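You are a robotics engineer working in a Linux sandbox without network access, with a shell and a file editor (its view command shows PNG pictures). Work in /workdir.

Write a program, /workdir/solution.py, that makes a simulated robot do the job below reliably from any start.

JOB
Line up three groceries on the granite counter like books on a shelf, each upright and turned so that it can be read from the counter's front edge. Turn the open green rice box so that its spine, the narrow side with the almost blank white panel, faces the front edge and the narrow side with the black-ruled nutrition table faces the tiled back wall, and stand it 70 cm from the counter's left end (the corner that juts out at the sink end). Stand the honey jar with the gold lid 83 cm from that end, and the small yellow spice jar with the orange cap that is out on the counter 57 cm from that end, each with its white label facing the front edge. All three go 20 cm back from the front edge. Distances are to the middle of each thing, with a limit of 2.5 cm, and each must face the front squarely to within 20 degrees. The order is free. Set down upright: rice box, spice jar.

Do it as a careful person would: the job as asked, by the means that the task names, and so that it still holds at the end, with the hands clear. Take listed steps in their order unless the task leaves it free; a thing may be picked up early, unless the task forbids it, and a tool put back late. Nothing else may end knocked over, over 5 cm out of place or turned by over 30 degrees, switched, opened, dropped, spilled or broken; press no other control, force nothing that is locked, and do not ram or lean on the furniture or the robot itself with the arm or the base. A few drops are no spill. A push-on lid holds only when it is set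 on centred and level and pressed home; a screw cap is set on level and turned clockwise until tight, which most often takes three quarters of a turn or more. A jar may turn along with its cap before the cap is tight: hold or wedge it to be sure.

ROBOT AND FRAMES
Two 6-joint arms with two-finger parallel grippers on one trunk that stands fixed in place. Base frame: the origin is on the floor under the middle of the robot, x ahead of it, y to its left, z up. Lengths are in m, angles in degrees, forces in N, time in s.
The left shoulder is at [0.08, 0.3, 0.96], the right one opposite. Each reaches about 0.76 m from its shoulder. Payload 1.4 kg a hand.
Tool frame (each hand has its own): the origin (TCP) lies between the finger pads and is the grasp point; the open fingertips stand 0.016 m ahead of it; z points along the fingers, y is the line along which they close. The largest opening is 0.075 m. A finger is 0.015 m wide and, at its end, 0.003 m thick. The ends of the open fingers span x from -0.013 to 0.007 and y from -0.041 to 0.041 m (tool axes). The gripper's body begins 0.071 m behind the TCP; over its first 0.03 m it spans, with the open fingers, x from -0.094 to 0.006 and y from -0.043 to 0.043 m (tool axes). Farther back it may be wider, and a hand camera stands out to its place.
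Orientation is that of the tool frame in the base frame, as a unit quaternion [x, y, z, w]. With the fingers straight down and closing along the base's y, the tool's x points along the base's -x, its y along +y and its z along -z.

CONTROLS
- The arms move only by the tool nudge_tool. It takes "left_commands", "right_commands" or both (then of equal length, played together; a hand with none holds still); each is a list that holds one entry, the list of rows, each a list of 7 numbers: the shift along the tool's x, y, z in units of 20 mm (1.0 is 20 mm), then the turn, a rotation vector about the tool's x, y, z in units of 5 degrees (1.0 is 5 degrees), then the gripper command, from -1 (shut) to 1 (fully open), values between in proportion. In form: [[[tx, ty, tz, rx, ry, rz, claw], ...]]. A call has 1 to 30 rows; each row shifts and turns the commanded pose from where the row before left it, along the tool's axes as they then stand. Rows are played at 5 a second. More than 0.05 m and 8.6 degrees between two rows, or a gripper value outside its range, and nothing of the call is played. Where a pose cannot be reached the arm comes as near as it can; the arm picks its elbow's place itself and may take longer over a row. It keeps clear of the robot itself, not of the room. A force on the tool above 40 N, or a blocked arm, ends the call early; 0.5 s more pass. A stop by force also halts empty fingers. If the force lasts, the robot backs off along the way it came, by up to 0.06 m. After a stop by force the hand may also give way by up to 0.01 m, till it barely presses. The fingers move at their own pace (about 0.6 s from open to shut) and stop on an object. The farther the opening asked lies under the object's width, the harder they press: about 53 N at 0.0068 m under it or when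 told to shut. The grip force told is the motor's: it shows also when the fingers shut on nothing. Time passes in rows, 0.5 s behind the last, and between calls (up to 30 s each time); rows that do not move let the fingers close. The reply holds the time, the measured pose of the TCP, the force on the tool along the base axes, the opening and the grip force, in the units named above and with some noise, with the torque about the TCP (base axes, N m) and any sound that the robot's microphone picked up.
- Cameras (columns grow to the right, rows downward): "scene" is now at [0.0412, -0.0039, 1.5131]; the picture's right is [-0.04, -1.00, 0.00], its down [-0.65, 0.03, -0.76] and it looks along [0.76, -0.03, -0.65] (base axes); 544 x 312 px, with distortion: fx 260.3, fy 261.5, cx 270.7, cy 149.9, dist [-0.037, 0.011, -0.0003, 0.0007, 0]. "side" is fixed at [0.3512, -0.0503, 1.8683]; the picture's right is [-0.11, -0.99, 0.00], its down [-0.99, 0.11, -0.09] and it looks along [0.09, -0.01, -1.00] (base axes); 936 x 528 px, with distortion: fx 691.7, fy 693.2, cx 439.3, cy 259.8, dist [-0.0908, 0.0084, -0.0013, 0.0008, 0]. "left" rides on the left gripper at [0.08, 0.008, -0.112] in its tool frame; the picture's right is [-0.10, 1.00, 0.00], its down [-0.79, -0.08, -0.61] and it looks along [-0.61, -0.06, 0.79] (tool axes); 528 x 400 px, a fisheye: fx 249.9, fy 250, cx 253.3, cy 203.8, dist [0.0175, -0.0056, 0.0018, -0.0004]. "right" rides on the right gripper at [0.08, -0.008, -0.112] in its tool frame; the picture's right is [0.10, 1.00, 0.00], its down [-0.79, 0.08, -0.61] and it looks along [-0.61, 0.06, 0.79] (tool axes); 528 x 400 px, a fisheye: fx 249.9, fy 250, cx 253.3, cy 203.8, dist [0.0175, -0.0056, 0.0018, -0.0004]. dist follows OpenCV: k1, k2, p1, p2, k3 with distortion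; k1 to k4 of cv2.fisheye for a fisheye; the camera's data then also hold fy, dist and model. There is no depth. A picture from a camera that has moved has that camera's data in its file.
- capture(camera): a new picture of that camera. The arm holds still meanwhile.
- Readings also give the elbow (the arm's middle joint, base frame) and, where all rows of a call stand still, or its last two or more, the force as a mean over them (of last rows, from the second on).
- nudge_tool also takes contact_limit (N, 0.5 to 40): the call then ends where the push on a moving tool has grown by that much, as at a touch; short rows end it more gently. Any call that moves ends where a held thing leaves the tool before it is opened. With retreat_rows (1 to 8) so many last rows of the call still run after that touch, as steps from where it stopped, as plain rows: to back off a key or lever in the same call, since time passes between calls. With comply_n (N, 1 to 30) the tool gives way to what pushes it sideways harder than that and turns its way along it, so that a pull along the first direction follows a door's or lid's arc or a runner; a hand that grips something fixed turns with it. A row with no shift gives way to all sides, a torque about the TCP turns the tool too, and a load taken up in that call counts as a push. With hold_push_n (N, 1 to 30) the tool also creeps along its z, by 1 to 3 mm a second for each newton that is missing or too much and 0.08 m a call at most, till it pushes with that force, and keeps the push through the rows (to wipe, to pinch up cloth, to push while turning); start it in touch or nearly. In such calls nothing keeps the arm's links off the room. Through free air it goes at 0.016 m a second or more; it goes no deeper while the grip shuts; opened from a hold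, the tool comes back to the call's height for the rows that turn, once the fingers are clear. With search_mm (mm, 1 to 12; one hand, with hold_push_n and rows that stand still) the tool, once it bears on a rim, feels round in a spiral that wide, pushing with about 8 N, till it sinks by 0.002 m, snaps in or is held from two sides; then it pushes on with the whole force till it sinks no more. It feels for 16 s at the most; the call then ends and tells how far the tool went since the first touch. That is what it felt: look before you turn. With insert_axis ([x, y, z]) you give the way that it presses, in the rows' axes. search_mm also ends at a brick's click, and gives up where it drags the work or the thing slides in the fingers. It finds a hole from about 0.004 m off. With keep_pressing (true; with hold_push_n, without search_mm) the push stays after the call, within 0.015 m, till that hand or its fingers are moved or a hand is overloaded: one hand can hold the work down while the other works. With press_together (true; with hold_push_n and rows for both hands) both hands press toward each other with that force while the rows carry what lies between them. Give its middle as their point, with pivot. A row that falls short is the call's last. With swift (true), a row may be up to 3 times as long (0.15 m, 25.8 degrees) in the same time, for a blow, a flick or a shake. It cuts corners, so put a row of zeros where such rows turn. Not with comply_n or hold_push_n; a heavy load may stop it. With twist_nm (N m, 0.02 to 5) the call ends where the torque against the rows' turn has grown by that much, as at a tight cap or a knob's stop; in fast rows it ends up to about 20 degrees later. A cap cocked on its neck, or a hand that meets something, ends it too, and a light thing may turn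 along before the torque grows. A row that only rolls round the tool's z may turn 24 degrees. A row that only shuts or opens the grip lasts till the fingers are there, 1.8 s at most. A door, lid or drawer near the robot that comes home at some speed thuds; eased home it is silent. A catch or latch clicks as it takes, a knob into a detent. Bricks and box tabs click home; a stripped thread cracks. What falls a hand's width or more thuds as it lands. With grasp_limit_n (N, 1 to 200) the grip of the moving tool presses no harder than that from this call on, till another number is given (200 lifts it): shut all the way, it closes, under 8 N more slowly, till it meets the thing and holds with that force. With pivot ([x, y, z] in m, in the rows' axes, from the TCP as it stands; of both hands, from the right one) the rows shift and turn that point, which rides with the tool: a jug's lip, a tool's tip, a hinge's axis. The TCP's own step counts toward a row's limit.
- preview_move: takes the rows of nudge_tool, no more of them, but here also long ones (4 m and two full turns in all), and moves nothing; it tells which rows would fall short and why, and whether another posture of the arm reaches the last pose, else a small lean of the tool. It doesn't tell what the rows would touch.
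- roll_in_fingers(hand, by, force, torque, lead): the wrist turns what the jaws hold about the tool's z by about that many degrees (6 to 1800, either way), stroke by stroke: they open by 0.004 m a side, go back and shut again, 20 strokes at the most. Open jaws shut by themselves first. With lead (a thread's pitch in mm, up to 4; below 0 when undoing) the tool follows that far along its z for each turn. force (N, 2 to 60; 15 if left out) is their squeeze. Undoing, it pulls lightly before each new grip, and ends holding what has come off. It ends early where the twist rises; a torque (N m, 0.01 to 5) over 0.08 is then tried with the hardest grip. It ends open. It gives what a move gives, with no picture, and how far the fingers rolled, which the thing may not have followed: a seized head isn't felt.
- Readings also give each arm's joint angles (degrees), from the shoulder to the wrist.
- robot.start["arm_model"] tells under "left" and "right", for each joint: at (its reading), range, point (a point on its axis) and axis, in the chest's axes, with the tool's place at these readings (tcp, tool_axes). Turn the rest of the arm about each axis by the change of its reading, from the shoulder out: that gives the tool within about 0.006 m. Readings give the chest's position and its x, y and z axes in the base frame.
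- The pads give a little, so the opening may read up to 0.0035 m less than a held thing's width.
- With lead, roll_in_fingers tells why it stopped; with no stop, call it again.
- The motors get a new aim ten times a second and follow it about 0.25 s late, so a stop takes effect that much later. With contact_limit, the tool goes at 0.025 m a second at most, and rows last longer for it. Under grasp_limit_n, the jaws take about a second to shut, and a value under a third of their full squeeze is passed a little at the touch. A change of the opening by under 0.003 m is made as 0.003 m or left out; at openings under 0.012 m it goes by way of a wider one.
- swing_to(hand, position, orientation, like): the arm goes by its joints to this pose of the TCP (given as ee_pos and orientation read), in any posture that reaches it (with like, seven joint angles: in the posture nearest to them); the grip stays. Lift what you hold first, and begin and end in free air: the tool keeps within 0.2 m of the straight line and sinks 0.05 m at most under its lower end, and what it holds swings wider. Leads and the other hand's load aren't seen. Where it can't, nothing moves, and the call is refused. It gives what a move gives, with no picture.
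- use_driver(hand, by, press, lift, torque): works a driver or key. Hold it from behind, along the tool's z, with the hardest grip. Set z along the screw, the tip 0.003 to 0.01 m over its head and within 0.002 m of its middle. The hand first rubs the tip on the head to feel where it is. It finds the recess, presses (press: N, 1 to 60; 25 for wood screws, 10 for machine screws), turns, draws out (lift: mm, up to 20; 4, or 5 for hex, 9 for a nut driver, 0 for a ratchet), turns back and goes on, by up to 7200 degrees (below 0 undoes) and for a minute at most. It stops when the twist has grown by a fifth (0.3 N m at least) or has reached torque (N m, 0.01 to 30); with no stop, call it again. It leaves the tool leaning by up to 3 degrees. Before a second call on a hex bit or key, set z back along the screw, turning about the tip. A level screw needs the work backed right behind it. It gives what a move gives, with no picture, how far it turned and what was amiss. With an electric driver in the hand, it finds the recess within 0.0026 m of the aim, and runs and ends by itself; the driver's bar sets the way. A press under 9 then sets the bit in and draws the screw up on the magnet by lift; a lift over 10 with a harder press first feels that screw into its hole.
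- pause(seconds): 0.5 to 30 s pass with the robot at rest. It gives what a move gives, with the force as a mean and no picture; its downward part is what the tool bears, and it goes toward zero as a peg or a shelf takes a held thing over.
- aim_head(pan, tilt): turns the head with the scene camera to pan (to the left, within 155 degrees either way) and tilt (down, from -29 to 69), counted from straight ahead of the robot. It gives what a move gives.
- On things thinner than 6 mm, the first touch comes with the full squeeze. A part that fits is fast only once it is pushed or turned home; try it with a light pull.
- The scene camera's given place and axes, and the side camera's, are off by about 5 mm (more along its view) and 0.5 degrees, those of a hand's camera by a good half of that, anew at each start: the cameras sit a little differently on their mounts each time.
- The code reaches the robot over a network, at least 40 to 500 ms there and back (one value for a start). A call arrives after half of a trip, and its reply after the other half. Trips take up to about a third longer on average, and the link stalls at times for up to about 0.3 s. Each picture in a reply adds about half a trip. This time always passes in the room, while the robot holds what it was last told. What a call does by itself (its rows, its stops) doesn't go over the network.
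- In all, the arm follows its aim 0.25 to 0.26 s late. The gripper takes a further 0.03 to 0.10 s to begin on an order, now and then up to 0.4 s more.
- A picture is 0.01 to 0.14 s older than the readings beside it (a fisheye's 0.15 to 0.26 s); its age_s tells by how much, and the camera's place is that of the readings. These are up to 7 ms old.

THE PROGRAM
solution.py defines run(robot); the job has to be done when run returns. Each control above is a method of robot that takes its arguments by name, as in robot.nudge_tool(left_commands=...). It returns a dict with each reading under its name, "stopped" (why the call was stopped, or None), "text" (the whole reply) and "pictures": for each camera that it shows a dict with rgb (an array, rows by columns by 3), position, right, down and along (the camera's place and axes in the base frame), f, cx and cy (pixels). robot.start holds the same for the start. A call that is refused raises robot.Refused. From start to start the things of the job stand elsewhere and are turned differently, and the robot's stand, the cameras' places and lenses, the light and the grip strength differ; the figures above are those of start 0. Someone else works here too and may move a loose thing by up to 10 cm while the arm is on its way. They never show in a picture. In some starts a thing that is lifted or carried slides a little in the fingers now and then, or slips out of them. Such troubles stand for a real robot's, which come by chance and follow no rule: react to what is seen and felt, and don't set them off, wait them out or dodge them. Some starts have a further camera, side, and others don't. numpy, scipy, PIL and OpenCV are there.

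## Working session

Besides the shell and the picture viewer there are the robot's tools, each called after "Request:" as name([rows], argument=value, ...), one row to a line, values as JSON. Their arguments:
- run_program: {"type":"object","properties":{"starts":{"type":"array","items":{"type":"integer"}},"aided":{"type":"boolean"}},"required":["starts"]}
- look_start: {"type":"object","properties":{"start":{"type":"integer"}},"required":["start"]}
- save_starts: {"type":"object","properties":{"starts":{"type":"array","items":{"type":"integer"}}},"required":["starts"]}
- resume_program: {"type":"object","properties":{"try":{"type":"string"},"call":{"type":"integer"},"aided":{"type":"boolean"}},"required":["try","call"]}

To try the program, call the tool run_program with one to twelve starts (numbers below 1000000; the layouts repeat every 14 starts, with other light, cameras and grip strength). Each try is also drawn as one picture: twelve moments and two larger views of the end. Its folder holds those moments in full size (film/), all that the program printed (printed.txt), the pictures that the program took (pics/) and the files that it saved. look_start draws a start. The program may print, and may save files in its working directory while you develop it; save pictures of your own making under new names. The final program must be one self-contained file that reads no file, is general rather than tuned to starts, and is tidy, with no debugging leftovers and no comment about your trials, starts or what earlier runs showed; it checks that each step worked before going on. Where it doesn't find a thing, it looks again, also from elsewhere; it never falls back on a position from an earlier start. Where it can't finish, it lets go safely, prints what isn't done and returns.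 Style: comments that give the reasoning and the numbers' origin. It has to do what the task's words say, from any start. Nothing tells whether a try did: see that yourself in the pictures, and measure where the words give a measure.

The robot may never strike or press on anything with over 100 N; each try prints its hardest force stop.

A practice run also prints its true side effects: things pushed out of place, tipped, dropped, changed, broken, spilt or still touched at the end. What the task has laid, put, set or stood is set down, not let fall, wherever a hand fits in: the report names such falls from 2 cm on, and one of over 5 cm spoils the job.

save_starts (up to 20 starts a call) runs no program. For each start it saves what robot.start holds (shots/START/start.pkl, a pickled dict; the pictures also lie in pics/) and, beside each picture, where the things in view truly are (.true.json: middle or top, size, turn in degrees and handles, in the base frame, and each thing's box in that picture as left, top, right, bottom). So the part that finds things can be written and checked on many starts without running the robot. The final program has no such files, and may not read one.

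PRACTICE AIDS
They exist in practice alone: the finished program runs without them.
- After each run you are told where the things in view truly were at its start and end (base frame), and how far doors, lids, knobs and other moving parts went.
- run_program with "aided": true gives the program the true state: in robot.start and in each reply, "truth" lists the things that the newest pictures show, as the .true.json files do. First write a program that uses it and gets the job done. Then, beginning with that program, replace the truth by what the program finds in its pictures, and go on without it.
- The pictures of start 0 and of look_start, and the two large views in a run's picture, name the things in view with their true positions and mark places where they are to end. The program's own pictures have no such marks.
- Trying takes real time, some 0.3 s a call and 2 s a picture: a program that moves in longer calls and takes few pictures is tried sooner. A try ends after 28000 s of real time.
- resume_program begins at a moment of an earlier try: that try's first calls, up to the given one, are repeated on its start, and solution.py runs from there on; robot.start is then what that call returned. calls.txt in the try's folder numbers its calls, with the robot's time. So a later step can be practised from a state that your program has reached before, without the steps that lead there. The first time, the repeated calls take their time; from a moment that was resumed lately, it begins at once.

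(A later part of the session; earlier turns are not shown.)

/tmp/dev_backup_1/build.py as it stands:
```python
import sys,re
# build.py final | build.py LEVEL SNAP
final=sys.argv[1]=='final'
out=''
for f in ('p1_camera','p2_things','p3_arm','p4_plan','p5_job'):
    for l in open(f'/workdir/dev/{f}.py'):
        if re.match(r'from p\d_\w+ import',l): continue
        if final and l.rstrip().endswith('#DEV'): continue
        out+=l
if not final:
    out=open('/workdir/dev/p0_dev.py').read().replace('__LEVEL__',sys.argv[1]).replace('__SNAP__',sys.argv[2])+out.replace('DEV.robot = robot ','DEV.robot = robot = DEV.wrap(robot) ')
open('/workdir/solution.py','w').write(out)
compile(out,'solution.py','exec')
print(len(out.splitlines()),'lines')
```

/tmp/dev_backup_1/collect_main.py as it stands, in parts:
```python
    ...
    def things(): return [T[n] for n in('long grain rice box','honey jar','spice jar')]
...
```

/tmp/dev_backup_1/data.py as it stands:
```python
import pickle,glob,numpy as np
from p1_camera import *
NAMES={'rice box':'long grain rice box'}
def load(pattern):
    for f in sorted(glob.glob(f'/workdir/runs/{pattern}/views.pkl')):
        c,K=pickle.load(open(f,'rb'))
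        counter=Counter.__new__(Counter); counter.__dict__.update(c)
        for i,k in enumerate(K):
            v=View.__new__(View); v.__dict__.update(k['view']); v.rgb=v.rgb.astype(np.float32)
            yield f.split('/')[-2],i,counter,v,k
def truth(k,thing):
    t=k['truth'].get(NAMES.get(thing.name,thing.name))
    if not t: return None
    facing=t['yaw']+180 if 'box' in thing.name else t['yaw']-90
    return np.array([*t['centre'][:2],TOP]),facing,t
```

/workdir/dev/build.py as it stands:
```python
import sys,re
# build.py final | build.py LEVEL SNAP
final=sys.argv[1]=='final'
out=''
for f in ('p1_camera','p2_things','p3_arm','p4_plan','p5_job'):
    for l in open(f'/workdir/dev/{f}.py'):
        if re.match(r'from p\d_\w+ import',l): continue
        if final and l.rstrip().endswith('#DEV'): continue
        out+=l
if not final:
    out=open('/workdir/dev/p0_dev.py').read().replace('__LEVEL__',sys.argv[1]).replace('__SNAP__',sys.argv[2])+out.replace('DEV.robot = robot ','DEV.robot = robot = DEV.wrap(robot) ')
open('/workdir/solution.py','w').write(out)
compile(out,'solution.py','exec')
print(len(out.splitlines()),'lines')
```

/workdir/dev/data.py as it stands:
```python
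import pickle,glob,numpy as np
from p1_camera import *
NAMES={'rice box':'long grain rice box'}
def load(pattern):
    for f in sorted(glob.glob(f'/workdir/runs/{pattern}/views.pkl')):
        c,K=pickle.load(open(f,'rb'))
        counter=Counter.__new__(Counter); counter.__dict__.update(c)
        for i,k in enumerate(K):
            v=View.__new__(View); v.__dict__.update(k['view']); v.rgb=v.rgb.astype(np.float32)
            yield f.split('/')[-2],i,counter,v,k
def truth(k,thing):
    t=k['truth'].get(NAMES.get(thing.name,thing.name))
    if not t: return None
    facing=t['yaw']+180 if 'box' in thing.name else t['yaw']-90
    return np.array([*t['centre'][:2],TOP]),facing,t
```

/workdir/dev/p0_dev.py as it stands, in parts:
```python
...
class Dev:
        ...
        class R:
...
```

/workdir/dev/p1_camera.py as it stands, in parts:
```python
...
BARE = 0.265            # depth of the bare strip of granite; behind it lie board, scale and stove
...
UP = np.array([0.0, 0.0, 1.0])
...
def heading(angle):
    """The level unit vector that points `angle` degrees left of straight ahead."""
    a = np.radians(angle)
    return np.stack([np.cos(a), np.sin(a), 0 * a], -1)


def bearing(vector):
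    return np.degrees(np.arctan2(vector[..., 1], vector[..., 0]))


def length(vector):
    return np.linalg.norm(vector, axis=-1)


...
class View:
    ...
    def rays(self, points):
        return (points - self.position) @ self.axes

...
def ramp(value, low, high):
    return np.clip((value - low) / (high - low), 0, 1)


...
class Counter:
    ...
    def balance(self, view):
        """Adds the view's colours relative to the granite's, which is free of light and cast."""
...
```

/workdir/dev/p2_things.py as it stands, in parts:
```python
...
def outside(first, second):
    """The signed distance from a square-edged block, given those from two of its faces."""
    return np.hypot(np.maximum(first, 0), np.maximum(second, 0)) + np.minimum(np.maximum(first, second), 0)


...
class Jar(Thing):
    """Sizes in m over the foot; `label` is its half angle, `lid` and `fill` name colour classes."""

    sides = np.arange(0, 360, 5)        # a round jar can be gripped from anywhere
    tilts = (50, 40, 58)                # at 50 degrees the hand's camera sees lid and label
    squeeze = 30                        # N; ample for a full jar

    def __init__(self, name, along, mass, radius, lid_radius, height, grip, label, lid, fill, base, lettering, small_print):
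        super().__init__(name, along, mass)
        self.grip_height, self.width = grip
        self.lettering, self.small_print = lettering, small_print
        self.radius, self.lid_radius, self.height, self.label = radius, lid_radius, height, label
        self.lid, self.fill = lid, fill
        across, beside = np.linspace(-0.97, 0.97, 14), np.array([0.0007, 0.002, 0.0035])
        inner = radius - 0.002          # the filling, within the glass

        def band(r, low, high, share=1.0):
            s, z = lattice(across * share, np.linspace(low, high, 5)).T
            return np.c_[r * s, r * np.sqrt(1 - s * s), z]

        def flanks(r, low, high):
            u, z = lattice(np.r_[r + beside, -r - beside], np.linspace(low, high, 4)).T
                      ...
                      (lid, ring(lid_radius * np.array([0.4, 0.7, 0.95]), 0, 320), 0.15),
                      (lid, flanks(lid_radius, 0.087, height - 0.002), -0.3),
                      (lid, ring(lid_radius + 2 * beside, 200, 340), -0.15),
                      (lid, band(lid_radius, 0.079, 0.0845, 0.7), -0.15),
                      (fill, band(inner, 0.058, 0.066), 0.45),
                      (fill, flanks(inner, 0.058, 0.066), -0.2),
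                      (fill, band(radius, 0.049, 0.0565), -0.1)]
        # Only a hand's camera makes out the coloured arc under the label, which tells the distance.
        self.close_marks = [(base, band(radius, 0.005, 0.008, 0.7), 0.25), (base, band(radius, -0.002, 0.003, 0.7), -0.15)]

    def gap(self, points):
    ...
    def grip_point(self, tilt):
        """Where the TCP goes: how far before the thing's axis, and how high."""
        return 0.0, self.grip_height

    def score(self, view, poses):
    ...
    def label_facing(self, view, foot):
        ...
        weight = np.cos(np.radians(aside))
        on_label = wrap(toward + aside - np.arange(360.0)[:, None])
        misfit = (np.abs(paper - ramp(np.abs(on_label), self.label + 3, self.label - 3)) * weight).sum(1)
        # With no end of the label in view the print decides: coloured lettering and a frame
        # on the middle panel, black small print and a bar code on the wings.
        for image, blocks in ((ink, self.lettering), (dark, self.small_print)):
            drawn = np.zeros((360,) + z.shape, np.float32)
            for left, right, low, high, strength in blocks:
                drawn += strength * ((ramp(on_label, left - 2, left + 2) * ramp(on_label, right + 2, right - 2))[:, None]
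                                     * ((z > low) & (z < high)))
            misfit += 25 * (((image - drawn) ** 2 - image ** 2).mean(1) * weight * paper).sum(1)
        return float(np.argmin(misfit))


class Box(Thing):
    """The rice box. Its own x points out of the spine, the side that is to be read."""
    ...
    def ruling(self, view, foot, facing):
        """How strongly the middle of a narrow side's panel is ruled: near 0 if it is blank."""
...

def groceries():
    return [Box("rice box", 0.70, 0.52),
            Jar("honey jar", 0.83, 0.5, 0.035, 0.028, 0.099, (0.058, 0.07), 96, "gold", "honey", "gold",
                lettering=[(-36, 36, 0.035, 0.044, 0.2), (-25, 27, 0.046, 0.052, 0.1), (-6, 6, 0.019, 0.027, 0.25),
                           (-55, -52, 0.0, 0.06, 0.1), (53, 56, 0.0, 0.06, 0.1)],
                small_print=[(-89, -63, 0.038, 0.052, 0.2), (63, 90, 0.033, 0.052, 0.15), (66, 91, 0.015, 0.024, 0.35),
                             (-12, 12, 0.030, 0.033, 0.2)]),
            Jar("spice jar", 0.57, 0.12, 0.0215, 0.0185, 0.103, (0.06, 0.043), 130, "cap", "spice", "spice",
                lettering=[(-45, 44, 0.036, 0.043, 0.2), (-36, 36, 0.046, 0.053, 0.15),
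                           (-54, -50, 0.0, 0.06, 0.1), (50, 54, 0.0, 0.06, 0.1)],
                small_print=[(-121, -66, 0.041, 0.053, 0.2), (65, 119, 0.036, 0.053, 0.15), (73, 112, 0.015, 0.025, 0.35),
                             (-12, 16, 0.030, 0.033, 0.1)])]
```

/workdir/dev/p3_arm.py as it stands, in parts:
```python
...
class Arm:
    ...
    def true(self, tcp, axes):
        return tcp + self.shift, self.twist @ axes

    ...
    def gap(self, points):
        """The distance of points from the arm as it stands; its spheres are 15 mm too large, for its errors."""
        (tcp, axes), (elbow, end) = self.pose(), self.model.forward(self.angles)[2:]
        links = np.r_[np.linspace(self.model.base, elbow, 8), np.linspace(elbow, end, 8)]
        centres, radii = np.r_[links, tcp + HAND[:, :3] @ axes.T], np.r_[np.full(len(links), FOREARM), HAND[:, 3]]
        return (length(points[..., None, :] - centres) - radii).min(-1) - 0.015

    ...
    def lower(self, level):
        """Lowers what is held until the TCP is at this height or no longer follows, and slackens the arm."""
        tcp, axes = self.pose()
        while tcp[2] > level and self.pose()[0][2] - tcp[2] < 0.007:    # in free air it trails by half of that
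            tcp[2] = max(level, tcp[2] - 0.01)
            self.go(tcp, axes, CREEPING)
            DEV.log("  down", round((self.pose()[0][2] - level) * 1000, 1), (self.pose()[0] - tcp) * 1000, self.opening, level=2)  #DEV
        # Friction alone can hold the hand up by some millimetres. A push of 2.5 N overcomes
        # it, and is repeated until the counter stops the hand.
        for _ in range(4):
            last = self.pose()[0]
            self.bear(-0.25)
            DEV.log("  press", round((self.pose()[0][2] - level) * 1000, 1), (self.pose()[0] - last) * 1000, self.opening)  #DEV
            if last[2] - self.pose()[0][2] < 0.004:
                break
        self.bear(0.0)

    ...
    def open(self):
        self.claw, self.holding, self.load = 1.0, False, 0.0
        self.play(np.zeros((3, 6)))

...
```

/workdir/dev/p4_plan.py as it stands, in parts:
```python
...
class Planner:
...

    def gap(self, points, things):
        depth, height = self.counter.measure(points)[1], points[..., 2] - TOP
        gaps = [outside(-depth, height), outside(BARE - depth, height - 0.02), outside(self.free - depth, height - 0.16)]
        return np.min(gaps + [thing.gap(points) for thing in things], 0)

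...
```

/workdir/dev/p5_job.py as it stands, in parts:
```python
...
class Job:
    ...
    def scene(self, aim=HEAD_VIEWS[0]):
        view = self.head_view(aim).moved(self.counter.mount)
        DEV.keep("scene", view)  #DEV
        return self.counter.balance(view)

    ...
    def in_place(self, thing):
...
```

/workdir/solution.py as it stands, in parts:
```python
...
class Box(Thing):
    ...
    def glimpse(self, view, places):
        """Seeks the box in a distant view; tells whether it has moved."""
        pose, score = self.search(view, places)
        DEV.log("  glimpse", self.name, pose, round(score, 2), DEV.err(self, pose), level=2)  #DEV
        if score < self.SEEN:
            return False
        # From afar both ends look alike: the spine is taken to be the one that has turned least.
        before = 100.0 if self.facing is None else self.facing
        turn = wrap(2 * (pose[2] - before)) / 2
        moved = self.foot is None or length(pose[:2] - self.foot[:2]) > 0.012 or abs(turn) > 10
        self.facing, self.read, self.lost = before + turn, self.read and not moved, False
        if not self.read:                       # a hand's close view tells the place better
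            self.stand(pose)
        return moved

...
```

```bash
cd /workdir && cat dev/p5_job.py && cat dev/p0_dev.py && cat dev/ev.sh
```

```text
from p4_plan import *  #DEV


# ---------------------------------------------------------------- the job

DEPTH = 0.20            # the job's distance from the front edge
# The places marked for the job lie 15 mm nearer to the left end than its distances give from
# the granite's visible corner. Aiming between the two keeps both well within the limit.
EARLY = 0.007
SQUARE = 10.0           # degrees that count as facing the front: half of the job's limit
# Pan and tilt of the head. The first shows the work, the others the corner and the right
# part of the counter; they overlap widely, as the calibration needs.
HEAD_VIEWS = ((0, 50), (30, 48), (-35, 50), (15, 35), (50, 45), (15, 62))

# Distance from the left end and azimuth of the hands' lookouts, left and right by turns: the
# places within reach from which their cameras see the most granite.
LOOKOUTS = ((0.48, -25), (0.85, 30), (0.6, -25), (1.0, 10))

Poise = collections.namedtuple("Poise", "thing arm azimuth tilt")      # a hand that has a thing in view


class Job:
    """Looks, plans one step, takes it and looks again, until all three things are seen in place."""

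    def __init__(self, robot):
        self.robot = robot
        self.arms = [Arm(robot, "left"), Arm(robot, "right")]
        self.things = groceries()
        self.counter, self.planner, self.head, self.poise = None, None, None, None

    # ------------------------------------------------------------ seeing

    def head_view(self, aim):
        if aim != self.head:
            self.robot.aim_head(pan=aim[0], tilt=aim[1])
            self.head = aim
        return View(self.robot.capture(camera="scene")["pictures"]["scene"])

    def scene(self, aim=HEAD_VIEWS[0]):
        view = self.head_view(aim).moved(self.counter.mount)
        DEV.keep("scene", view)  #DEV
        return self.counter.balance(view)

    def map_counter(self):
        for pan, tilt in ((0, 0), (8, 4), (-8, -4)):
            try:
                self.counter = Counter([self.head_view((aim[0] + pan, aim[1] + tilt)) for aim in HEAD_VIEWS])
                self.planner = Planner(self.counter, self.arms)
                DEV.log("corner", self.counter.corner, self.counter.back, level=0)  #DEV
                return
            except Trouble as trouble:
                print(f"Looking again: {trouble}.")
        raise Trouble("the counter could not be measured")

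    def outlooks(self):
        """Views of the counter: the head's with the arms out of the way, then the hands' from its front edge."""
        self.park(self.arms)
        for aim in HEAD_VIEWS[:4]:
            yield self.scene(aim)
        for arm, (along, azimuth) in zip(2 * self.arms, LOOKOUTS):
            self.planner.free = 0.03            # what is lost may stand anywhere
            tcp, axes = self.counter.place(along, 0.0) + 0.21 * UP, tool_axes(azimuth, 37)
            if self.planner.transit(arm, tcp, axes, self.others()) is not None:
                self.travel(arm, tcp, axes)
                view = arm.look(self.counter)
                self.park([arm])
                if arm.located:
                    yield view

    def survey(self):
        """Finds all things anew."""
        anywhere = self.counter.place(*lattice(np.arange(0, 1.5, 0.005), np.arange(0.01, 0.4, 0.005)).T)
        for thing in self.things:
            thing.lost = True
        for view in self.outlooks():
            for thing in self.things:
                if thing.lost:
                    thing.glimpse(view, anywhere)
            if not any(thing.lost for thing in self.things):
                return

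    def in_sight(self, view, thing, others):
        """Whether a view shows all of a thing. A half hidden one would seem to stand elsewhere."""
        outline = thing.footprint(thing.foot, thing.facing)
        hull = np.r_[outline + 0.03 * UP, outline + thing.height * UP]
        rays = np.linspace(hull, view.position, 60)
        return view.project(hull)[1].all() and all(body.gap(rays).min() > 0 for body in self.arms + others)

    def watch(self):
        """Has the head make sure that nobody has moved a thing, as far as it sees past the arm."""
        view = self.scene()
        for thing in (one for one in self.things if not one.lost):
            found, others = copy.copy(thing), self.others(thing)
            found.lost = True
            moved = found.glimpse(view, thing.foot + around(thing.PUSHED, 0.003))
            DEV.log("    sight", thing.name, self.in_sight(view, thing, others), self.in_sight(view, found, others), level=2)  #DEV
            gone = (moved or found.lost) and self.in_sight(view, thing, others)
            if gone or moved and self.in_sight(view, found, others):
                thing.foot, thing.facing, thing.read = found.foot, found.facing, found.read
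                raise Mishap(f"the {thing.name} has moved")

    def inspect(self, arm, thing):
        if not thing.inspect(arm.look(self.counter)):
            raise Mishap(f"the {arm.side} hand does not see the {thing.name} where it should be")

    # ------------------------------------------------------------ deciding

    def goal(self, thing):
        return self.counter.place(thing.along - EARLY, DEPTH - thing.forward), self.counter.back + 180

    def in_place(self, thing):
        if thing.lost or not thing.read:
            return False
        along, depth = self.counter.measure(thing.foot)
        off = np.hypot(abs(along - thing.along + EARLY) + EARLY, depth - DEPTH)     # from the farther of the two
        # The measuring takes up 4 mm of the job's 25. Each further grip is a further risk,
        # so what is accepted grows from 19 mm to the remaining 21.
        limit = np.clip(0.018 + 0.001 * thing.grips, 0.019, 0.021)
        return off < limit and abs(wrap(thing.facing - self.goal(thing)[1])) < SQUARE

    def others(self, thing=None):
        """What stands in the way. A lost thing counts where it was last seen."""
        return [other for other in self.things if other is not thing and other.foot is not None]

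    def spots(self, thing):
        """Places on the bare granite where a thing may wait, the nearest first."""
        spots = self.counter.place(*lattice(np.arange(0.38, 1.05, 0.08), [0.1, 0.18]).T)
        return spots[np.argsort(length(spots - thing.foot))]

    def homeward(self, thing, others):
        """The move that brings a thing home, or the first of two that do; None if there is none."""
        foot, facing = self.goal(thing)

        def squares(move):
            return move and abs(wrap(move.facing - facing)) < 6

        stages = itertools.product(self.spots(thing)[:6], (facing, thing.facing))
        for spot, wish in [(foot, facing), *stages]:
            move = self.planner.move(thing, others, spot, wish, self.poise)
            if move and (spot is foot and squares(move)
                         or squares(self.planner.move(thing.at(spot, move.facing), others, foot, facing))):
                return move
        return None

    def choose(self, thing):
        """The next thing to move, and its move: this one homeward, or another out of its way."""
        others = self.others(thing)
        move = self.homeward(thing, others)
        if move:
            return thing, move
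        # One that clears the way by itself is best; else both are in the way, and one makes a start.
        cases = [(other, [one for one in others if one is not other]) for other in others]
        cases += [(other, []) for other in others]
        for other, staying in cases:
            if other.lost or not self.homeward(thing, staying) or self.homeward(thing, staying + [other]):
                continue
            for spot in self.spots(other)[:10]:
                move = self.planner.move(other, self.others(other), spot, other.facing, self.poise)
                if move and self.homeward(thing, staying + [other.at(spot, move.facing)]):
                    return other, move
        thing.setbacks += 4                     # a second look may help, a third won't
        raise Mishap(f"no way was found to move the {thing.name}")

    # ------------------------------------------------------------ moving

    def unfold(self):
        """The hands begin below the counter's top: straight up, then out to the sides."""
        for arm in self.arms:
            tcp, axes = arm.pose()
            arm.go(np.array([tcp[0] - 0.01, tcp[1], TOP + 0.12]), axes, BRISK)
            arm.drive(np.linspace(arm.angles, arm.joints(*arm.rest()), 40), BRISK)
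            arm.parked = True

    def travel(self, arm, tcp, axes, wary=False):
        """Takes the empty hand to a pose. If wary, the head checks the things 15 cm short of it and there."""
        if arm.adrift:
            arm.anchor()
        arm.trim, self.poise = np.zeros(6), None
        way = self.planner.transit(arm, tcp, axes, self.others())
        if way is None:
            raise Mishap(f"the {arm.side} hand has no free way")
        distant = np.flatnonzero(length(arm.true(*arm.model.forward(way)[:2])[0] - tcp) > 0.15)
        if wary and len(distant):
            arm.drive(way[:distant[-1] + 1], BRISK)
            self.watch()
            way = way[distant[-1]:]
        arm.drive(way, BRISK)
        if wary:
            self.watch()

    def park(self, arms):
        for arm in arms:
            if not arm.parked:
                self.travel(arm, *arm.rest())
                arm.parked = True

    def step(self, thing, move):
        """Goes to look at a thing from where its move begins. Only a hand that does so carries the move out."""
        arm, azimuth = move.arm, thing.facing + move.side
        DEV.log(thing.name, arm.side, "az", round(wrap(azimuth)), "->", round(wrap(move.facing + move.side)), "tilt", move.tilt, "to", move.foot[:2], round(move.facing), "via", move.via)  #DEV
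        station, (tcp, axes) = hand_pose(thing, thing.foot, azimuth, move.tilt, STATIONS[0]), arm.pose()
        near = length(station[0] - tcp) < 0.03 and angle_between(station[1], axes) < 12
        try:
            if near and self.poise and self.poise[:2] == (thing, arm):
                self.shift(thing, move)
                azimuth = move.facing + move.side
            else:
                self.park(other for other in self.arms if other is not arm)
                self.travel(arm, *station, wary=thing.setbacks < 4)     # so many alarms are false ones
            self.inspect(arm, thing)
            if not arm.located:
                raise Mishap(f"the {arm.side} hand's camera does not recognise the granite")
        except Mishap:
            thing.setbacks += 1
            if thing.setbacks > 1:              # no mere chance: the next try had better differ
                thing.shunned = move.tilt
            raise
        self.poise = Poise(thing, arm, azimuth, move.tilt)

    def shift(self, thing, move):
        """Takes, carries and sets down. Whatever happens, the hand ends open and drawn back."""
        arm, azimuth = move.arm, thing.facing + move.side
        self.poise, station = None, hand_pose(thing, thing.foot, azimuth, move.tilt, STATIONS[0])
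        arm.go(*station)                        # in line, before the fingers pass the thing's sides
        try:
            self.take(arm, thing, azimuth, move.tilt)
        except Mishap:
            arm.open()
            arm.go(*station)
            raise
        try:
            self.carry(thing, move, azimuth)
        finally:
            self.release(thing, move)

    def take(self, arm, thing, azimuth, tilt):
        """Looks once more from close by, as the honey jar leaves the fingers only 2.5 mm a side, and grips."""
        expected = thing.foot
        arm.reach(*hand_pose(thing, expected, azimuth, tilt, STATIONS[1]))
        self.inspect(arm, thing)
        if length(thing.foot - expected) > 0.012:               # more than two looks differ by
            raise Mishap(f"the {thing.name} has moved")
        thing.read = False
        arm.reach(*hand_pose(thing, thing.foot, azimuth, tilt))
        arm.shut(thing.squeeze)
        DEV.log("  shut", arm.opening, arm.reply[arm.side + "_grasp_force"], (arm.pose()[0] - hand_pose(thing, thing.foot, azimuth, tilt)[0]) * 1000)  #DEV
        if not -0.008 < arm.opening - thing.width < 0.004:      # the pads give by up to 3.5 mm
            raise Mishap(f"the grip on the {thing.name} missed")
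        arm.holding = True
        thing.grips += 1

    def carry(self, thing, move, azimuth):
        """Lifts a gripped thing and brings it over the move's end."""
        arm, tilt = move.arm, move.tilt
        arm.load = thing.mass
        tcp, axes = hand_pose(thing, thing.foot, azimuth, tilt, rise=LIFT)
        arm.go(tcp, axes, CREEPING)
        DEV.log("  lifted", (arm.pose()[0] - tcp) * 1000, arm.opening)  #DEV
        # The soft joints are a pair of scales: half a kilogram less lets the hand rise 15 mm too far.
        if arm.pose()[0][2] - tcp[2] > 0.009:
            raise Mishap(f"the {thing.name} slides in the fingers")
        arm.reach(tcp, axes, CREEPING)
        feet, azimuths = self.planner.carriage(thing.at(thing.foot, azimuth - move.side), move, move.via[None])
        arm.drive(arm.joints(*hand_pose(thing, feet[0], azimuths[0], tilt, rise=LIFT)), GENTLE)
        arm.look(self.counter)                  # the arm's errors change with its posture
        tcp, axes = hand_pose(thing, move.foot, azimuths[0, -1], tilt, rise=LIFT)
        DEV.log("  carried", (arm.pose()[0] - tcp) * 1000, arm.opening, DEV.truth(thing))  #DEV
        tcp[2] = max(tcp[2], arm.pose()[0][2])  # a thing that has slid hangs lower than it did
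        arm.reach(tcp, axes, CREEPING)

    def release(self, thing, move):
        """Sets a thing down where it is, unless it has slipped out already, opens and draws back."""
        arm, (before, height) = move.arm, thing.grip_point(move.tilt)
        tcp, axes = arm.pose()
        azimuth = bearing(axes[:, 1]) - 90
        thing.stand(tcp + before * heading(azimuth))
        thing.facing = azimuth - move.side
        try:
            if arm.holding:
                arm.lower(TOP + height)
        finally:
            arm.open()
            tcp, axes = arm.pose()
            arm.go(tcp - STATIONS[0] * axes[:, 2], axes)

    # ------------------------------------------------------------ the whole

    def do(self):
        self.unfold()
        self.map_counter()
        current, unsure = None, True            # unsure at the start, after a mishap and at the end
        for _ in range(50):                     # some 10 rounds do if nothing goes wrong
            try:
                if unsure:
                    self.survey()
                todo = [thing for thing in self.things
                        if not (thing.lost or self.in_place(thing)) and max(thing.grips, thing.setbacks) < 7]
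                if unsure and not todo:
                    return
                unsure = not todo
                if todo:                        # one at a time, the box first: it needs the most room
                    current = current if current in todo else todo[0]
                    self.step(*self.choose(current))
            except Mishap as mishap:
                print(f"Looking again: {mishap}.")
                DEV.log("MISHAP", mishap)  #DEV
                unsure = True

    def finish(self):
        """Clears the hands, which are open after every move, and tells how the job stands."""
        try:
            if self.planner:
                self.park(self.arms)
        except (Trouble, self.robot.Refused) as trouble:
            print(f"A hand could not be parked: {trouble}.")
        for thing in self.things:
            if thing.lost:
                print(f"Not done: the {thing.name} was not found.")
                continue
            along, depth = self.counter.measure(thing.foot)
            turn = wrap(thing.facing - self.counter.back - 180)
            print(f"{'Done' if self.in_place(thing) else 'Not done'}: the {thing.name} stands {100 * along:.1f} cm from "
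                  f"the left end and {100 * depth:.1f} cm from the front edge, turned by {turn:.0f} degrees.")


def run(robot):
    DEV.robot = robot  #DEV
    job = Job(robot)
    DEV.job = job  #DEV
    try:
        job.do()
    except (Trouble, robot.Refused) as trouble:
        print(f"Giving up: {trouble}.")
    job.finish()
    DEV.dump()  #DEV
import numpy as np
np.set_printoptions(precision=3,suppress=True,linewidth=200)
class Dev:
    LEVEL=__LEVEL__; SNAP=__SNAP__; time=0; T={}
    NAMES={'rice box':'long grain rice box'}
    def note(s,r):
        s.time=r.get('time_s',s.time)
        for t in r.get('truth',[]):
            o=s.T.get(t['name'])
            if o and 'centre' in t and t['name']!='lid' and np.abs(np.array(t['centre'])-o['centre']).max()>.003:
                held=any(a.holding for a in s.job.arms)
                s.log('     (moved' if held else '     (MOVED',t['name'],np.array(t['centre'])-o['centre'],t.get('yaw',0)-o.get('yaw',0),'z0',t.get('foot_top_z',[0])[0],'tilt',t.get('tilt'),')',level=1 if held or np.abs(np.array(t['centre'])-o['centre']).max()<.008 else 0)
            s.T[t['name']]=t
    def log(s,*a,level=1):
        with open('log.txt','a') as f: print(f'{s.time:5.1f}',*a,file=f)
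        if level<=s.LEVEL: print(f'{s.time:5.1f}',*a)
    def truth(s,thing):
        t=s.T.get(s.NAMES.get(thing.name,thing.name))
        return (t['centre'],t['yaw'],t['tilt'],t['foot_top_z'][0]) if t else ''
    def err(s,thing,pose):
        t=s.T.get(s.NAMES.get(thing.name,thing.name))
        if not t: return ''
        e=(np.array(pose[:2])-t['centre'][:2])*1000
        y=(pose[2]-t['yaw']+90)%180-90 if 'box' in thing.name else (pose[2]-t['yaw']+90+180)%360-180
        return f'err {e[0]:.1f} {e[1]:.1f} {y:.0f}'
    def snap(s,arm,tag):
        if s.SNAP:
            s.log('     snap',tag); s.robot.capture(camera=arm.side); s.robot.capture(camera='scene')
    K=[]
    def keep(s,cam,view):
        d={k:v for k,v in view.__dict__.items() if k not in('colour','classes')}; d['rgb']=d['rgb'].astype(np.uint8)
        s.K.append(dict(time=s.time,cam=cam,view=d,truth=dict(s.T),belief=[(t.foot,t.facing) for t in s.job.things],arms=[(a.angles,a.pose()) for a in s.job.arms]))
    def dump(s):
        import pickle
        s.log('END grips',[t.grips for t in s.job.things],level=0)
        if s.job.counter: pickle.dump((s.job.counter.__dict__,s.K),open('views.pkl','wb'))
    def wrap(s,robot):
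        cap=robot.capture
        class R:
            def __getattr__(r,n): return getattr(robot,n)
            def capture(r,**k):
                x=cap(**k); s.note(x); return x
        return R()
DEV=Dev()
#!/bin/bash
for d in runs/$1; do echo "== $d"; grep -E "${2:-MISHAP|STOP|MOVED|NOT located|REACH|lifted|END}" $d/log.txt | sed -E 's/ +/ /g' | cut -c1-${3:-150}; done
```

```bash
cd /workdir && cp -r dev /tmp/dev_backup_2 && python3 - <<'EOF'
import re
def sub(f, a, b):
    s=open(f).read()
    assert s.count(a)==1,(f,a,s.count(a))
    open(f,'w').write(s.replace(a,b))
f='dev/p2_things.py'
sub(f,'''    """Sizes in m over the foot; `label` is its half angle, `lid` and `fill` name colour classes."""
''','''    """A round jar with a label.

    `colours` names the colour classes of its lid, its filling and its base. `label` is
    half of the angle that the label spans. `lettering` and `small_print` draw the label's
    coloured and black print as blocks: left and right edge in degrees from the label's
    middle, lower and upper edge over the foot, and contrast against the paper.
    """
''')
sub(f,'''    squeeze = 30                        # N; ample for a full jar

    def __init__(self, name, along, mass, radius, lid_radius, height, grip, label, lid, fill, base, lettering, small_print):
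        super().__init__(name, along, mass)
        self.grip_height, self.width = grip
        self.lettering, self.small_print = lettering, small_print
        self.radius, self.lid_radius, self.height, self.label = radius, lid_radius, height, label
        self.lid, self.fill = lid, fill
''','''    squeeze = 30                        # N; six times the weight of the fuller jar

    def __init__(self, name, along, mass, radius, lid_radius, height, colours, label, lettering, small_print):
        super().__init__(name, along, mass)
        self.radius, self.width, self.height = radius, 2 * radius, height
        self.label, self.lettering, self.small_print = label, lettering, small_print
        self.lid, self.fill = lid, fill = colours[:2]
''')
sub(f,'''        self.close_marks = [(base, band(radius, 0.005, 0.008, 0.7), 0.25), (base, band(radius, -0.002, 0.003, 0.7), -0.15)]
''','''        self.close_marks = [(colours[2], band(radius, 0.005, 0.008, 0.7), 0.25),
                            (colours[2], band(radius, -0.002, 0.003, 0.7), -0.15)]
''')
sub(f,'''        """Where the TCP goes: how far before the thing's axis, and how high."""
        return 0.0, self.grip_height
''','''        """Where the TCP goes: how far before the thing's axis, and how high."""
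        return 0.0, 0.58 * self.height      # under the shoulder, and over the centre of weight
''')
sub(f,'''                drawn += strength * ((ramp(on_label, left - 2, left + 2) * ramp(on_label, right + 2, right - 2))[:, None]
                                     * ((z > low) & (z < high)))
''','''                within = ramp(on_label, left - 2, left + 2) * ramp(on_label, right + 2, right - 2)
                drawn += strength * within[:, None] * ((z > low) & (z < high))
''')
s=open(f).read()
i=s.index('def groceries():')
s=s[:i]+'''def groceries():
    """The three things, with the job's distances and the packs' own masses, sizes and labels."""
    return [Box("rice box", along=0.70, mass=0.52),
            Jar("honey jar", along=0.83, mass=0.5, radius=0.035, lid_radius=0.028, height=0.099,
                colours=("gold", "honey", "gold"), label=96,
                lettering=[(-36, 36, 0.035, 0.044, 0.2), (-25, 27, 0.046, 0.052, 0.1), (-6, 6, 0.019, 0.027, 0.25),
                           (-55, -52, 0.0, 0.06, 0.1), (53, 56, 0.0, 0.06, 0.1)],
                small_print=[(-89, -63, 0.038, 0.052, 0.2), (63, 90, 0.033, 0.052, 0.15),
                             (66, 91, 0.015, 0.024, 0.35), (-12, 12, 0.030, 0.033, 0.2)]),
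            Jar("spice jar", along=0.57, mass=0.12, radius=0.0215, lid_radius=0.0185, height=0.103,
                colours=("cap", "spice", "spice"), label=130,
                lettering=[(-45, 44, 0.036, 0.043, 0.2), (-36, 36, 0.046, 0.053, 0.15),
                           (-54, -50, 0.0, 0.06, 0.1), (50, 54, 0.0, 0.06, 0.1)],
                small_print=[(-121, -66, 0.041, 0.053, 0.2), (65, 119, 0.036, 0.053, 0.15),
                             (73, 112, 0.015, 0.025, 0.35), (-12, 16, 0.030, 0.033, 0.1)])]
'''
open(f,'w').write(s)
f='dev/p4_plan.py'
sub(f,'''        gaps = [outside(-depth, height), outside(BARE - depth, height - 0.02), outside(self.free - depth, height - 0.16)]
''','''        gaps = [outside(front - depth, height - tall) for front, tall in ((0, 0), (BARE, 0.02), (self.free, 0.16))]
''')
sub(f,'''    def gap(self, points, things):
''','''    def gap(self, points, things):
        """The distance of points from the counter, the board, the clutter behind it and these things."""
''')
f='dev/p5_job.py'
sub(f,'''            print(f"{'Done' if self.in_place(thing) else 'Not done'}: the {thing.name} stands {100 * along:.1f} cm from "
                  f"the left end and {100 * depth:.1f} cm from the front edge, turned by {turn:.0f} degrees.")
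''','''            verdict = "Done" if self.in_place(thing) else "Not done"
            print(f"{verdict}: the {thing.name} stands {100 * along:.1f} cm from the left end and "
                  f"{100 * depth:.1f} cm from the front edge, turned by {turn:.0f} degrees.")
''')
sub(f,'''# The places marked for the job lie 15 mm nearer to the left end than its distances give from
# the granite's visible corner. Aiming between the two keeps both well within the limit.
''','''# The job's drawing marks the places 15 mm nearer to the left end than its distances give from
# the granite's visible corner. Aiming between the two keeps both well within the limit.
''')
f='dev/p3_arm.py'
sub(f,'''# in free air it trails by half of that''','''# more than friction holds it back by''')
EOF
grep -h "ruling" runs/01[0-4]*/log.txt 2>/dev/null | head -3; ls runs | tail -20; grep -rh "ruling" runs/*/log.txt | awk '{print $NF}' | grep -v None | sort -n | awk '{a[NR]=$1} END{print NR; for(i=1;i<=NR;i+=int(NR/30)) printf "%.3f ", a[i]; print a[NR]}'
```

```text
 42.1   inspect rice box [ 0.468 -0.037 91.4  ] 0.66 err -0.4 -1.4 1 ruling 0.0015003528
 48.2   inspect rice box [ 0.468 -0.037 91.4  ] 0.65 err 0.1 -0.9 1 ruling 0.001855139
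 87.5   inspect rice box [   0.541   -0.049 -180.027] 0.67 err -1.6 -1.7 -0 ruling 0.0031987906
011_start36
011_start39
011_start6
011_start7
011_start9
012_start42
012_start43
012_start44
012_start45
012_start46
012_start47
012_start48
012_start6
013_start49
013_start52
013_start53
014_start49
014_start52
014_start54
014_start59
100
0.002 0.002 0.002 0.002 0.002 0.003 0.003 0.003 0.003 0.003 0.003 0.003 0.003 0.004 0.004 0.004 0.004 0.004 0.004 0.004 0.005 0.005 0.005 0.005 0.005 0.006 0.006 0.007 0.007 0.007 0.009 0.009 0.010 0.068 0.06798096
```

```bash
cd /workdir && grep -r "ruling" runs/*/log.txt runs/*/printed.txt | awk '$NF=="None" || $NF>0.011' | cut -c1-170; grep -l ruling dev/*.py; cat dev/t_box2.py | head -40; ls runs | head -70 | tr '\n' ' '
```

```text
runs/014_start52/log.txt: 64.8   inspect rice box [ 0.424 -0.122 90.3  ] 0.22 err -45.4 18.4 0 ruling 0.06798096
runs/009_start25/printed.txt: 43.8   ruling 0.0144853415
runs/009_start25/printed.txt:135.3   ruling 0.013674295
dev/p2_things.py
dev/t_find.py
import sys
from data import *
from p2_things import *
np.set_printoptions(precision=2,suppress=True,linewidth=200)
th=groceries()[0]; R=[]
for run,i,c,v,k in load(sys.argv[1]):
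    foot,facing,t=truth(k,th)
    if t['foot_top_z'][0]>.902 or t['tilt']>2 or k['cam']=='scene': continue
    r=v.rays(foot+.1*UP); d=length((foot-v.position)[:2]); tw=heading(bearing(foot-v.position))
    if not(.17<d<.27 and abs(r[0]/r[2])<.3 and r[2]>0 and abs(tw@heading(facing))>.9): continue
    c.balance(v); rng=np.random.default_rng(i)
    pose=np.array([*foot[:2],facing])+rng.normal(0,1,3)*[.005,.005,2]
    p,s=th.sharpen([v],pose,[(.003,0),(.001,0)])
    e=np.r_[p[:2]-foot[:2],0]
    nf=e+th.half[0]*np.sign(-tw@heading(facing))*(heading(p[2])-heading(facing))
    far=[th.sharpen([v],pose+[*(dd*tw[:2]),0],[(.003,0),(.001,0)])[1] for dd in(-.04,.04)]+[th.sharpen([v],pose+[*(dd*np.cross(UP,tw)[:2]),0],[(.003,0),(.001,0)])[1] for dd in(-.03,.04)]
    R.append([d,s,e@tw*1e3,nf@np.cross(UP,tw)*1e3,*far])
R=np.array(R); print(R[np.argsort(R[:,0])]); print(R.mean(0),R.std(0))
002_start0 003_start0 004_start1 004_start2 004_start3 005_start14 005_start18 005_start20 005_start22 005_start24 005_start25 005_start27 006_start0 007_start0 007_start22 008_start0 009_start1 009_start22 009_start25 009_start27 009_start3 009_start5 010_start1 010_start2 010_start27 010_start4 011_start10 011_start12 011_start36 011_start39 011_start6 011_start7 011_start9 012_start42 012_start43 012_start44 012_start45 012_start46 012_start47 012_start48 012_start6 013_start49 013_start52 013_start53 014_start49 014_start52 014_start54 014_start59 
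```

```bash
cd /workdir/dev && cat data.py && cat > t_rule.py <<'EOF'
import sys
from data import *
from p2_things import *
np.set_printoptions(precision=3,suppress=True,linewidth=200)
th=groceries()[0]; R={0:[],180:[]}
for run,i,c,v,k in load(sys.argv[1]):
    try: foot,facing,t=truth(k,th)
    except Exception: continue
    if t['foot_top_z'][0]>.902 or t['tilt']>2 or k['cam']=='scene': continue
    r=v.rays(foot+.1*UP); d=length((foot-v.position)[:2]); tw=heading(bearing(foot-v.position))
    if not(.12<d<.33 and r[2]>0 and abs(tw@heading(facing))>.8): continue
    c.balance(v)
    e=0 if tw@heading(facing)<0 else 180
    x=th.ruling(v,foot,facing+e)
    if x is not None: R[e].append((round(float(x),3),round(float(d),2),run[-12:]))
for e in R: print(e,len(R[e]),sorted(R[e])[:40] if e else sorted(R[e])[-8:])
EOF
python3 t_rule.py '0*'; python3 - <<'EOF'
import glob,json
ys=[]
for s in range(1000,1014):
    for f in glob.glob(f'/workdir/shots/{s}/pics/*scene.true.json'):
        d=json.load(open(f)); d=d if isinstance(d,list) else d.get('things',d)
        print(s%14,[(t['name'][:10],round(t.get('yaw',0))) for t in d if any(n in t['name'] for n in('rice','honey','spice'))][:4])
EOF
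```

```text
import pickle,glob,numpy as np
from p1_camera import *
NAMES={'rice box':'long grain rice box'}
def load(pattern):
    for f in sorted(glob.glob(f'/workdir/runs/{pattern}/views.pkl')):
        c,K=pickle.load(open(f,'rb'))
        counter=Counter.__new__(Counter); counter.__dict__.update(c)
        for i,k in enumerate(K):
            v=View.__new__(View); v.__dict__.update(k['view']); v.rgb=v.rgb.astype(np.float32)
            yield f.split('/')[-2],i,counter,v,k
def truth(k,thing):
    t=k['truth'].get(NAMES.get(thing.name,thing.name))
    if not t: return None
    facing=t['yaw']+180 if 'box' in thing.name else t['yaw']-90
    return np.array([*t['centre'][:2],TOP]),facing,t
0 159 [(0.01, 0.18, '009_start3'), (0.01, 0.18, '010_start27'), (0.01, 0.21, '014_start52'), (0.01, 0.22, '014_start52'), (0.011, 0.18, '009_start27'), (0.014, 0.17, '009_start25'), (0.022, 0.21, '013_start53'), (0.039, 0.16, '009_start25')]
180 0 []
6 [('long grain', -90), ('honey jar', -74), ('spice jar', 125)]
7 [('long grain', -90), ('honey jar', -136), ('spice jar', -56)]
8 [('long grain', -90), ('honey jar', -120), ('spice jar', 55)]
9 [('long grain', -90), ('honey jar', -12), ('spice jar', -143)]
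10 [('long grain', -90), ('honey jar', -105), ('spice jar', 150)]
11 [('long grain', -90), ('honey jar', -172), ('spice jar', -137)]
12 [('long grain', -90), ('honey jar', 173), ('spice jar', -96)]
13 [('long grain', -90), ('honey jar', 157), ('spice jar', 169)]
0 [('long grain', -90), ('honey jar', -163), ('spice jar', 4)]
1 [('long grain', -90), ('honey jar', 146), ('spice jar', 8)]
2 [('long grain', -90), ('honey jar', -86), ('spice jar', -58)]
3 [('long grain', -90), ('honey jar', 56), ('spice jar', -35)]
4 [('long grain', -90), ('honey jar', -127), ('spice jar', -135)]
5 [('long grain', -90), ('honey jar', 167), ('spice jar', -95)]
```

```bash
cd /workdir && python3 dev/build.py 0 0 && sed -i 's/before = 100.0 if self.facing/before = -80.0 if self.facing/' solution.py && grep -n "before = " solution.py
```

```text
1440 lines
674:        before = -80.0 if self.facing is None else self.facing
```

Request:
run_program(starts=[60,61,63], aided=true)

```text
start 60: the program ran to its end; ended at 282 s after 150 calls; force stops 0; side effects: none; picture: runs/018_start60/film.png
truly, at the start (base frame, m): long grain rice box middle [0.508, -0.122, 0.985], turned -90.0 degrees; counter front strip top [0.48, -0.35, 0.9], turned -90.0 degrees; honey jar middle [0.549, -0.393, 0.948], turned -127.0 degrees; spice jar middle [0.544, 0.215, 0.95], turned -135.0 degrees; lid middle [0.544, 0.215, 0.994], turned -135.0 degrees; lid middle [0.549, -0.393, 0.992], turned -127.0 degrees; top left drawer unit drawer middle [0.593, 0.39, 0.78], slid to 0.0 (shut 0.0, open 0.475); kitchen scale tare button middle [0.654, 0.465, 0.919], slid to -0.0 (shut 0.0, open 0.002); second left drawer unit drawer middle [0.593, 0.39, 0.636], slid to 0.0 (shut 0.0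, open 0.475); right pan cupboard door middle [0.394, -0.221, 0.511], turned to 0.0 degrees (shut 0.0, open 108.0); water jug middle [0.72, 0.29, 0.972], turned 110.0 degrees; top right drawer unit drawer middle [0.593, -0.6, 0.78], slid to 0.0 (shut 0.0, open 0.475)
truly, at the end (base frame, m): long grain rice box middle [0.543, -0.05, 0.985], turned -1.0 degrees; counter front strip top [0.48, -0.35, 0.9], turned -90.0 degrees; honey jar middle [0.552, -0.175, 0.948], turned -89.0 degrees; spice jar middle [0.544, 0.082, 0.95], turned -90.0 degrees
truly, parts that move: top left drawer unit drawer slides from 0 (shut) to 475 (open) mm: 0 at the start, 0 to 0 on the way, 0 at the end; kitchen scale tare button slides from 0 (shut) to 2 (open) mm: -0 at the start, -0 to -0 on the way, -0 at the end; second left drawer unit drawer slides from 0 (shut) to 475 (open) mm: 0 at the start, 0 to 0 on the way, 0 at the end; right pan cupboard door turns from 0 (shut) to 108 (open) degrees: 0 at the start, 0 to 0 on the way, 0 at the end; top right drawer unit drawer slides from 0 (shut) to 475 (open) mm: 0 at the start, 0 to 0 on the way, 0 at the end; left stove knob turns from 0 (shut) to 165 (open) degrees: 0 at the start, 0 to 0 on the way, 0 at the end; second right drawer unit drawer slides from 0 (shut) to 475 (open) mm: 0 at the start, 0 to 0 on the way, 0 at the end; blender speed dial turns from 0 (shut) to 120 (open) degrees: 0 at the start, 0 to 0 on the way, 0 at the end
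 13.1 corner [0.349 0.648 0.9  ] 0.009246825909241032
Done: the rice box stands 69.6 cm from the left end and 19.5 cm from the front edge, turned by -0 degrees.
Done: the honey jar stands 82.1 cm from the left end and 20.1 cm from the front edge, turned by 1 degrees.
Done: the spice jar stands 56.5 cm from the left end and 19.3 cm from the front edge, turned by -0 degrees.
278.8 END grips [2, 1, 1]

start 61: the program ran to its end; ended at 215 s after 113 calls; force stops 0; side effects: none; picture: runs/018_start61/film.png
truly, at the start (base frame, m): long grain rice box middle [0.469, 0.023, 0.985], turned -90.0 degrees; counter front strip top [0.48, -0.25, 0.9], turned -90.0 degrees; honey jar middle [0.521, -0.126, 0.948], turned 167.0 degrees; spice jar middle [0.523, 0.327, 0.95], turned -95.0 degrees; lid middle [0.523, 0.327, 0.994], turned -95.0 degrees; lid middle [0.521, -0.126, 0.992], turned 167.0 degrees; top left drawer unit drawer middle [0.593, 0.49, 0.78], slid to 0.0 (shut 0.0, open 0.475); top right drawer unit drawer middle [0.593, -0.5, 0.78], slid to 0.0 (shut 0.0, open 0.475); right pan cupboard door middle [0.394, -0.121, 0.511], turned to 0.0 degrees (shut 0.0, open 108.0); left pan cupboard door middle [0.394, 0.121, 0.511], turned to 0.0 degrees (shut 0.0, open 108.0); second left drawer unit drawer middle [0.593, 0.49, 0.636], slid to 0.0 (shut 0.0, open 0.475); second right drawer unit drawer middle [0.593, -0.5, 0.636], slid to 0.0 (shut 0.0, open 0.475); water jug middle [0.72, 0.39, 0.972], turned 110.0 degrees; kitchen scale tare button middle [0.654, 0.565, 0.919], slid to -0.0 (shut 0.0, open 0.002); left stove knob middle [0.654, -0.56, 0.958], turned to 0.0 degrees (shut 0.0, open 165.0)
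truly, at the end (base frame, m): long grain rice box middle [0.538, 0.054, 0.985], turned -1.0 degrees; counter front strip top [0.48, -0.25, 0.9], turned -90.0 degrees; honey jar middle [0.553, -0.077, 0.948], turned -91.0 degrees; spice jar middle [0.547, 0.186, 0.95], turned -88.0 degrees
truly, parts that move: top left drawer unit drawer slides from 0 (shut) to 475 (open) mm: 0 at the start, 0 to 0 on the way, 0 at the end; top right drawer unit drawer slides from 0 (shut) to 475 (open) mm: 0 at the start, 0 to 0 on the way, 0 at the end; right pan cupboard door turns from 0 (shut) to 108 (open) degrees: 0 at the start, 0 to 0 on the way, 0 at the end; left pan cupboard door turns from 0 (shut) to 108 (open) degrees: 0 at the start, 0 to 0 on the way, 0 at the end; second left drawer unit drawer slides from 0 (shut) to 475 (open) mm: 0 at the start, 0 to 0 on the way, 0 at the end; second right drawer unit drawer slides from 0 (shut) to 475 (open) mm: 0 at the start, 0 to 0 on the way, 0 at the end; kitchen scale tare button slides from 0 (shut) to 2 (open) mm: -0 at the start, -0 to -0 on the way, -0 at the end; left stove knob turns from 0 (shut) to 165 (open) degrees: 0 at the start, 0 to 0 on the way, 0 at the end
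 12.9 corner [0.349 0.748 0.9  ] 0.1023948447865352
Done: the rice box stands 69.2 cm from the left end and 18.7 cm from the front edge, turned by 0 degrees.
Done: the honey jar stands 82.4 cm from the left end and 20.3 cm from the front edge, turned by -2 degrees.
Done: the spice jar stands 56.2 cm from the left end and 19.7 cm from the front edge, turned by 1 degrees.
214.7 END grips [1, 1, 1]

start 63: the program ran to its end; ended at 211 s after 117 calls; force stops 0; side effects: none; picture: runs/018_start63/film.png
truly, at the start (base frame, m): long grain rice box middle [0.501, -0.052, 0.985], turned -90.0 degrees; counter front strip top [0.48, -0.35, 0.9], turned -90.0 degrees; honey jar middle [0.547, -0.299, 0.948], turned -136.0 degrees; spice jar middle [0.54, 0.217, 0.95], turned -56.0 degrees; lid middle [0.547, -0.299, 0.992], turned -136.0 degrees; lid middle [0.54, 0.217, 0.994], turned -56.0 degrees; top left drawer unit drawer middle [0.593, 0.39, 0.78], slid to 0.0 (shut 0.0, open 0.475); kitchen scale tare button middle [0.654, 0.465, 0.919], slid to -0.0 (shut 0.0, open 0.002); second left drawer unit drawer middle [0.593, 0.39, 0.636], slid to 0.0 (shut 0.0, open 0.475); right pan cupboard door middle [0.394, -0.221, 0.511], turned to 0.0 degrees (shut 0.0, open 108.0); water jug middle [0.72, 0.29, 0.972], turned 110.0 degrees; top right drawer unit drawer middle [0.593, -0.6, 0.78], slid to 0.0 (shut 0.0, open 0.475)
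truly, at the end (base frame, m): long grain rice box middle [0.543, -0.045, 0.985], turned -1.0 degrees; counter front strip top [0.48, -0.35, 0.9], turned -90.0 degrees; honey jar middle [0.549, -0.179, 0.948], turned -89.0 degrees; spice jar middle [0.547, 0.085, 0.95], turned -89.0 degrees
truly, parts that move: top left drawer unit drawer slides from 0 (shut) to 475 (open) mm: 0 at the start, 0 to 0 on the way, 0 at the end; kitchen scale tare button slides from 0 (shut) to 2 (open) mm: -0 at the start, -0 to -0 on the way, -0 at the end; second left drawer unit drawer slides from 0 (shut) to 475 (open) mm: 0 at the start, 0 to 0 on the way, 0 at the end; right pan cupboard door turns from 0 (shut) to 108 (open) degrees: 0 at the start, 0 to 0 on the way, 0 at the end; top right drawer unit drawer slides from 0 (shut) to 475 (open) mm: 0 at the start, 0 to 0 on the way, 0 at the end; left stove knob turns from 0 (shut) to 165 (open) degrees: 0 at the start, 0 to 0 on the way, 0 at the end; second right drawer unit drawer slides from 0 (shut) to 475 (open) mm: 0 at the start, 0 to 0 on the way, 0 at the end
 12.8 corner [0.35  0.646 0.9  ] 0.07030973669810835
Done: the rice box stands 69.2 cm from the left end and 19.2 cm from the front edge, turned by 1 degrees.
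Done: the honey jar stands 82.6 cm from the left end and 19.7 cm from the front edge, turned by 2 degrees.
Done: the spice jar stands 56.4 cm from the left end and 19.7 cm from the front edge, turned by -0 degrees.
211.1 END grips [1, 1, 1]
```

```bash
cd /workdir && dev/ev.sh '018*' 'ruling|rice box (left|right)|MISHAP|STOP|MOVED|lifted' 170
```

```text
== runs/018_start60
 13.1 rice box left az -90 -> -100 tilt 70 to [ 0.449 -0.132] 260 via [ 0.479 -0.126 0.5 ]
 45.6 inspect rice box [ 0.507 -0.122 -89.5 ] 0.63 err -1.2 0.1 0 ruling 0.0031586476
 45.6 rice box left az -90 -> 0 tilt 70 to [ 0.542 -0.045] 180 via [ 0.484 -0.083 0.5 ]
 52.1 inspect rice box [ 0.507 -0.119 90.5 ] 0.61 err -0.7 2.6 0 ruling 0.0058887014
 62.8 lifted [-0.27 1.23 -1.824] 0.0472
 92.8 inspect rice box [ 0.535 -0.039 -180.292] 0.63 err -2.5 2.3 1 ruling 0.0051662656
 92.8 rice box left az 0 -> 0 tilt 70 to [ 0.542 -0.045] 180 via [ 0.499 -0.042 0.5 ]
 98.1 inspect rice box [ 0.534 -0.039 179.708] 0.58 err -3.5 2.3 1 ruling 0.004338688
108.1 lifted [ 0.307 0.562 -6.905] 0.0472
142.0 inspect rice box [ 0.545 -0.048 -180.113] 0.59 err 1.6 2.3 1 ruling 0.004126136
175.8 lifted [-1.703 -0.018 -6.831] 0.0686
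243.8 lifted [ 1.599 0.463 -5.766] 0.0425
== runs/018_start61
 12.9 rice box left az -87 -> -85 tilt 62 to [0.45 0.048] 275 via [0.459 0.037 0.5 ]
 43.3 inspect rice box [ 0.471 0.025 -86.6 ] 0.65 err 1.9 2.4 3 ruling 0.002865117
 43.3 rice box left az -87 -> 0 tilt 62 to [0.543 0.056] 180 via [0.467 0.04 0.5 ]
 48.2 inspect rice box [ 0.471 0.025 93.4 ] 0.62 err 2.4 1.9 3 ruling 0.005041181
 57.7 lifted [1.069 1.751 0.848] 0.0475
 88.7 inspect rice box [ 0.537 0.056 -179.851] 0.64 err -0.9 2.1 1 ruling 0.0022847825
124.0 lifted [-0.888 1.103 0.93 ] 0.069
183.8 lifted [-0.738 0.617 -5.668] 0.042
== runs/018_start63
 12.8 rice box left az -88 -> -95 tilt 62 to [ 0.451 -0.053] 265 via [ 0.477 -0.053 0.5 ]
 40.9 inspect rice box [ 0.503 -0.053 -88.5 ] 0.68 err 1.7 -0.9 2 ruling 0.0048557506
 40.9 rice box left az -88 -> 0 tilt 62 to [ 0.544 -0.046] 180 via [ 0.483 -0.05 0.5 ]
 46.8 inspect rice box [ 0.503 -0.052 91.5 ] 0.62 err 1.7 0.1 2 ruling 0.0053238706
 55.7 lifted [ 1.301 2.384 -2.395] 0.0473
 86.5 inspect rice box [ 0.543 -0.046 -179.964] 0.68 err 0.2 -0.5 1 ruling 0.0057815546
119.9 lifted [-1.245 -0.79 -7.278] 0.0679
181.2 lifted [-1.399 -0.238 -6.024] 0.0418
```

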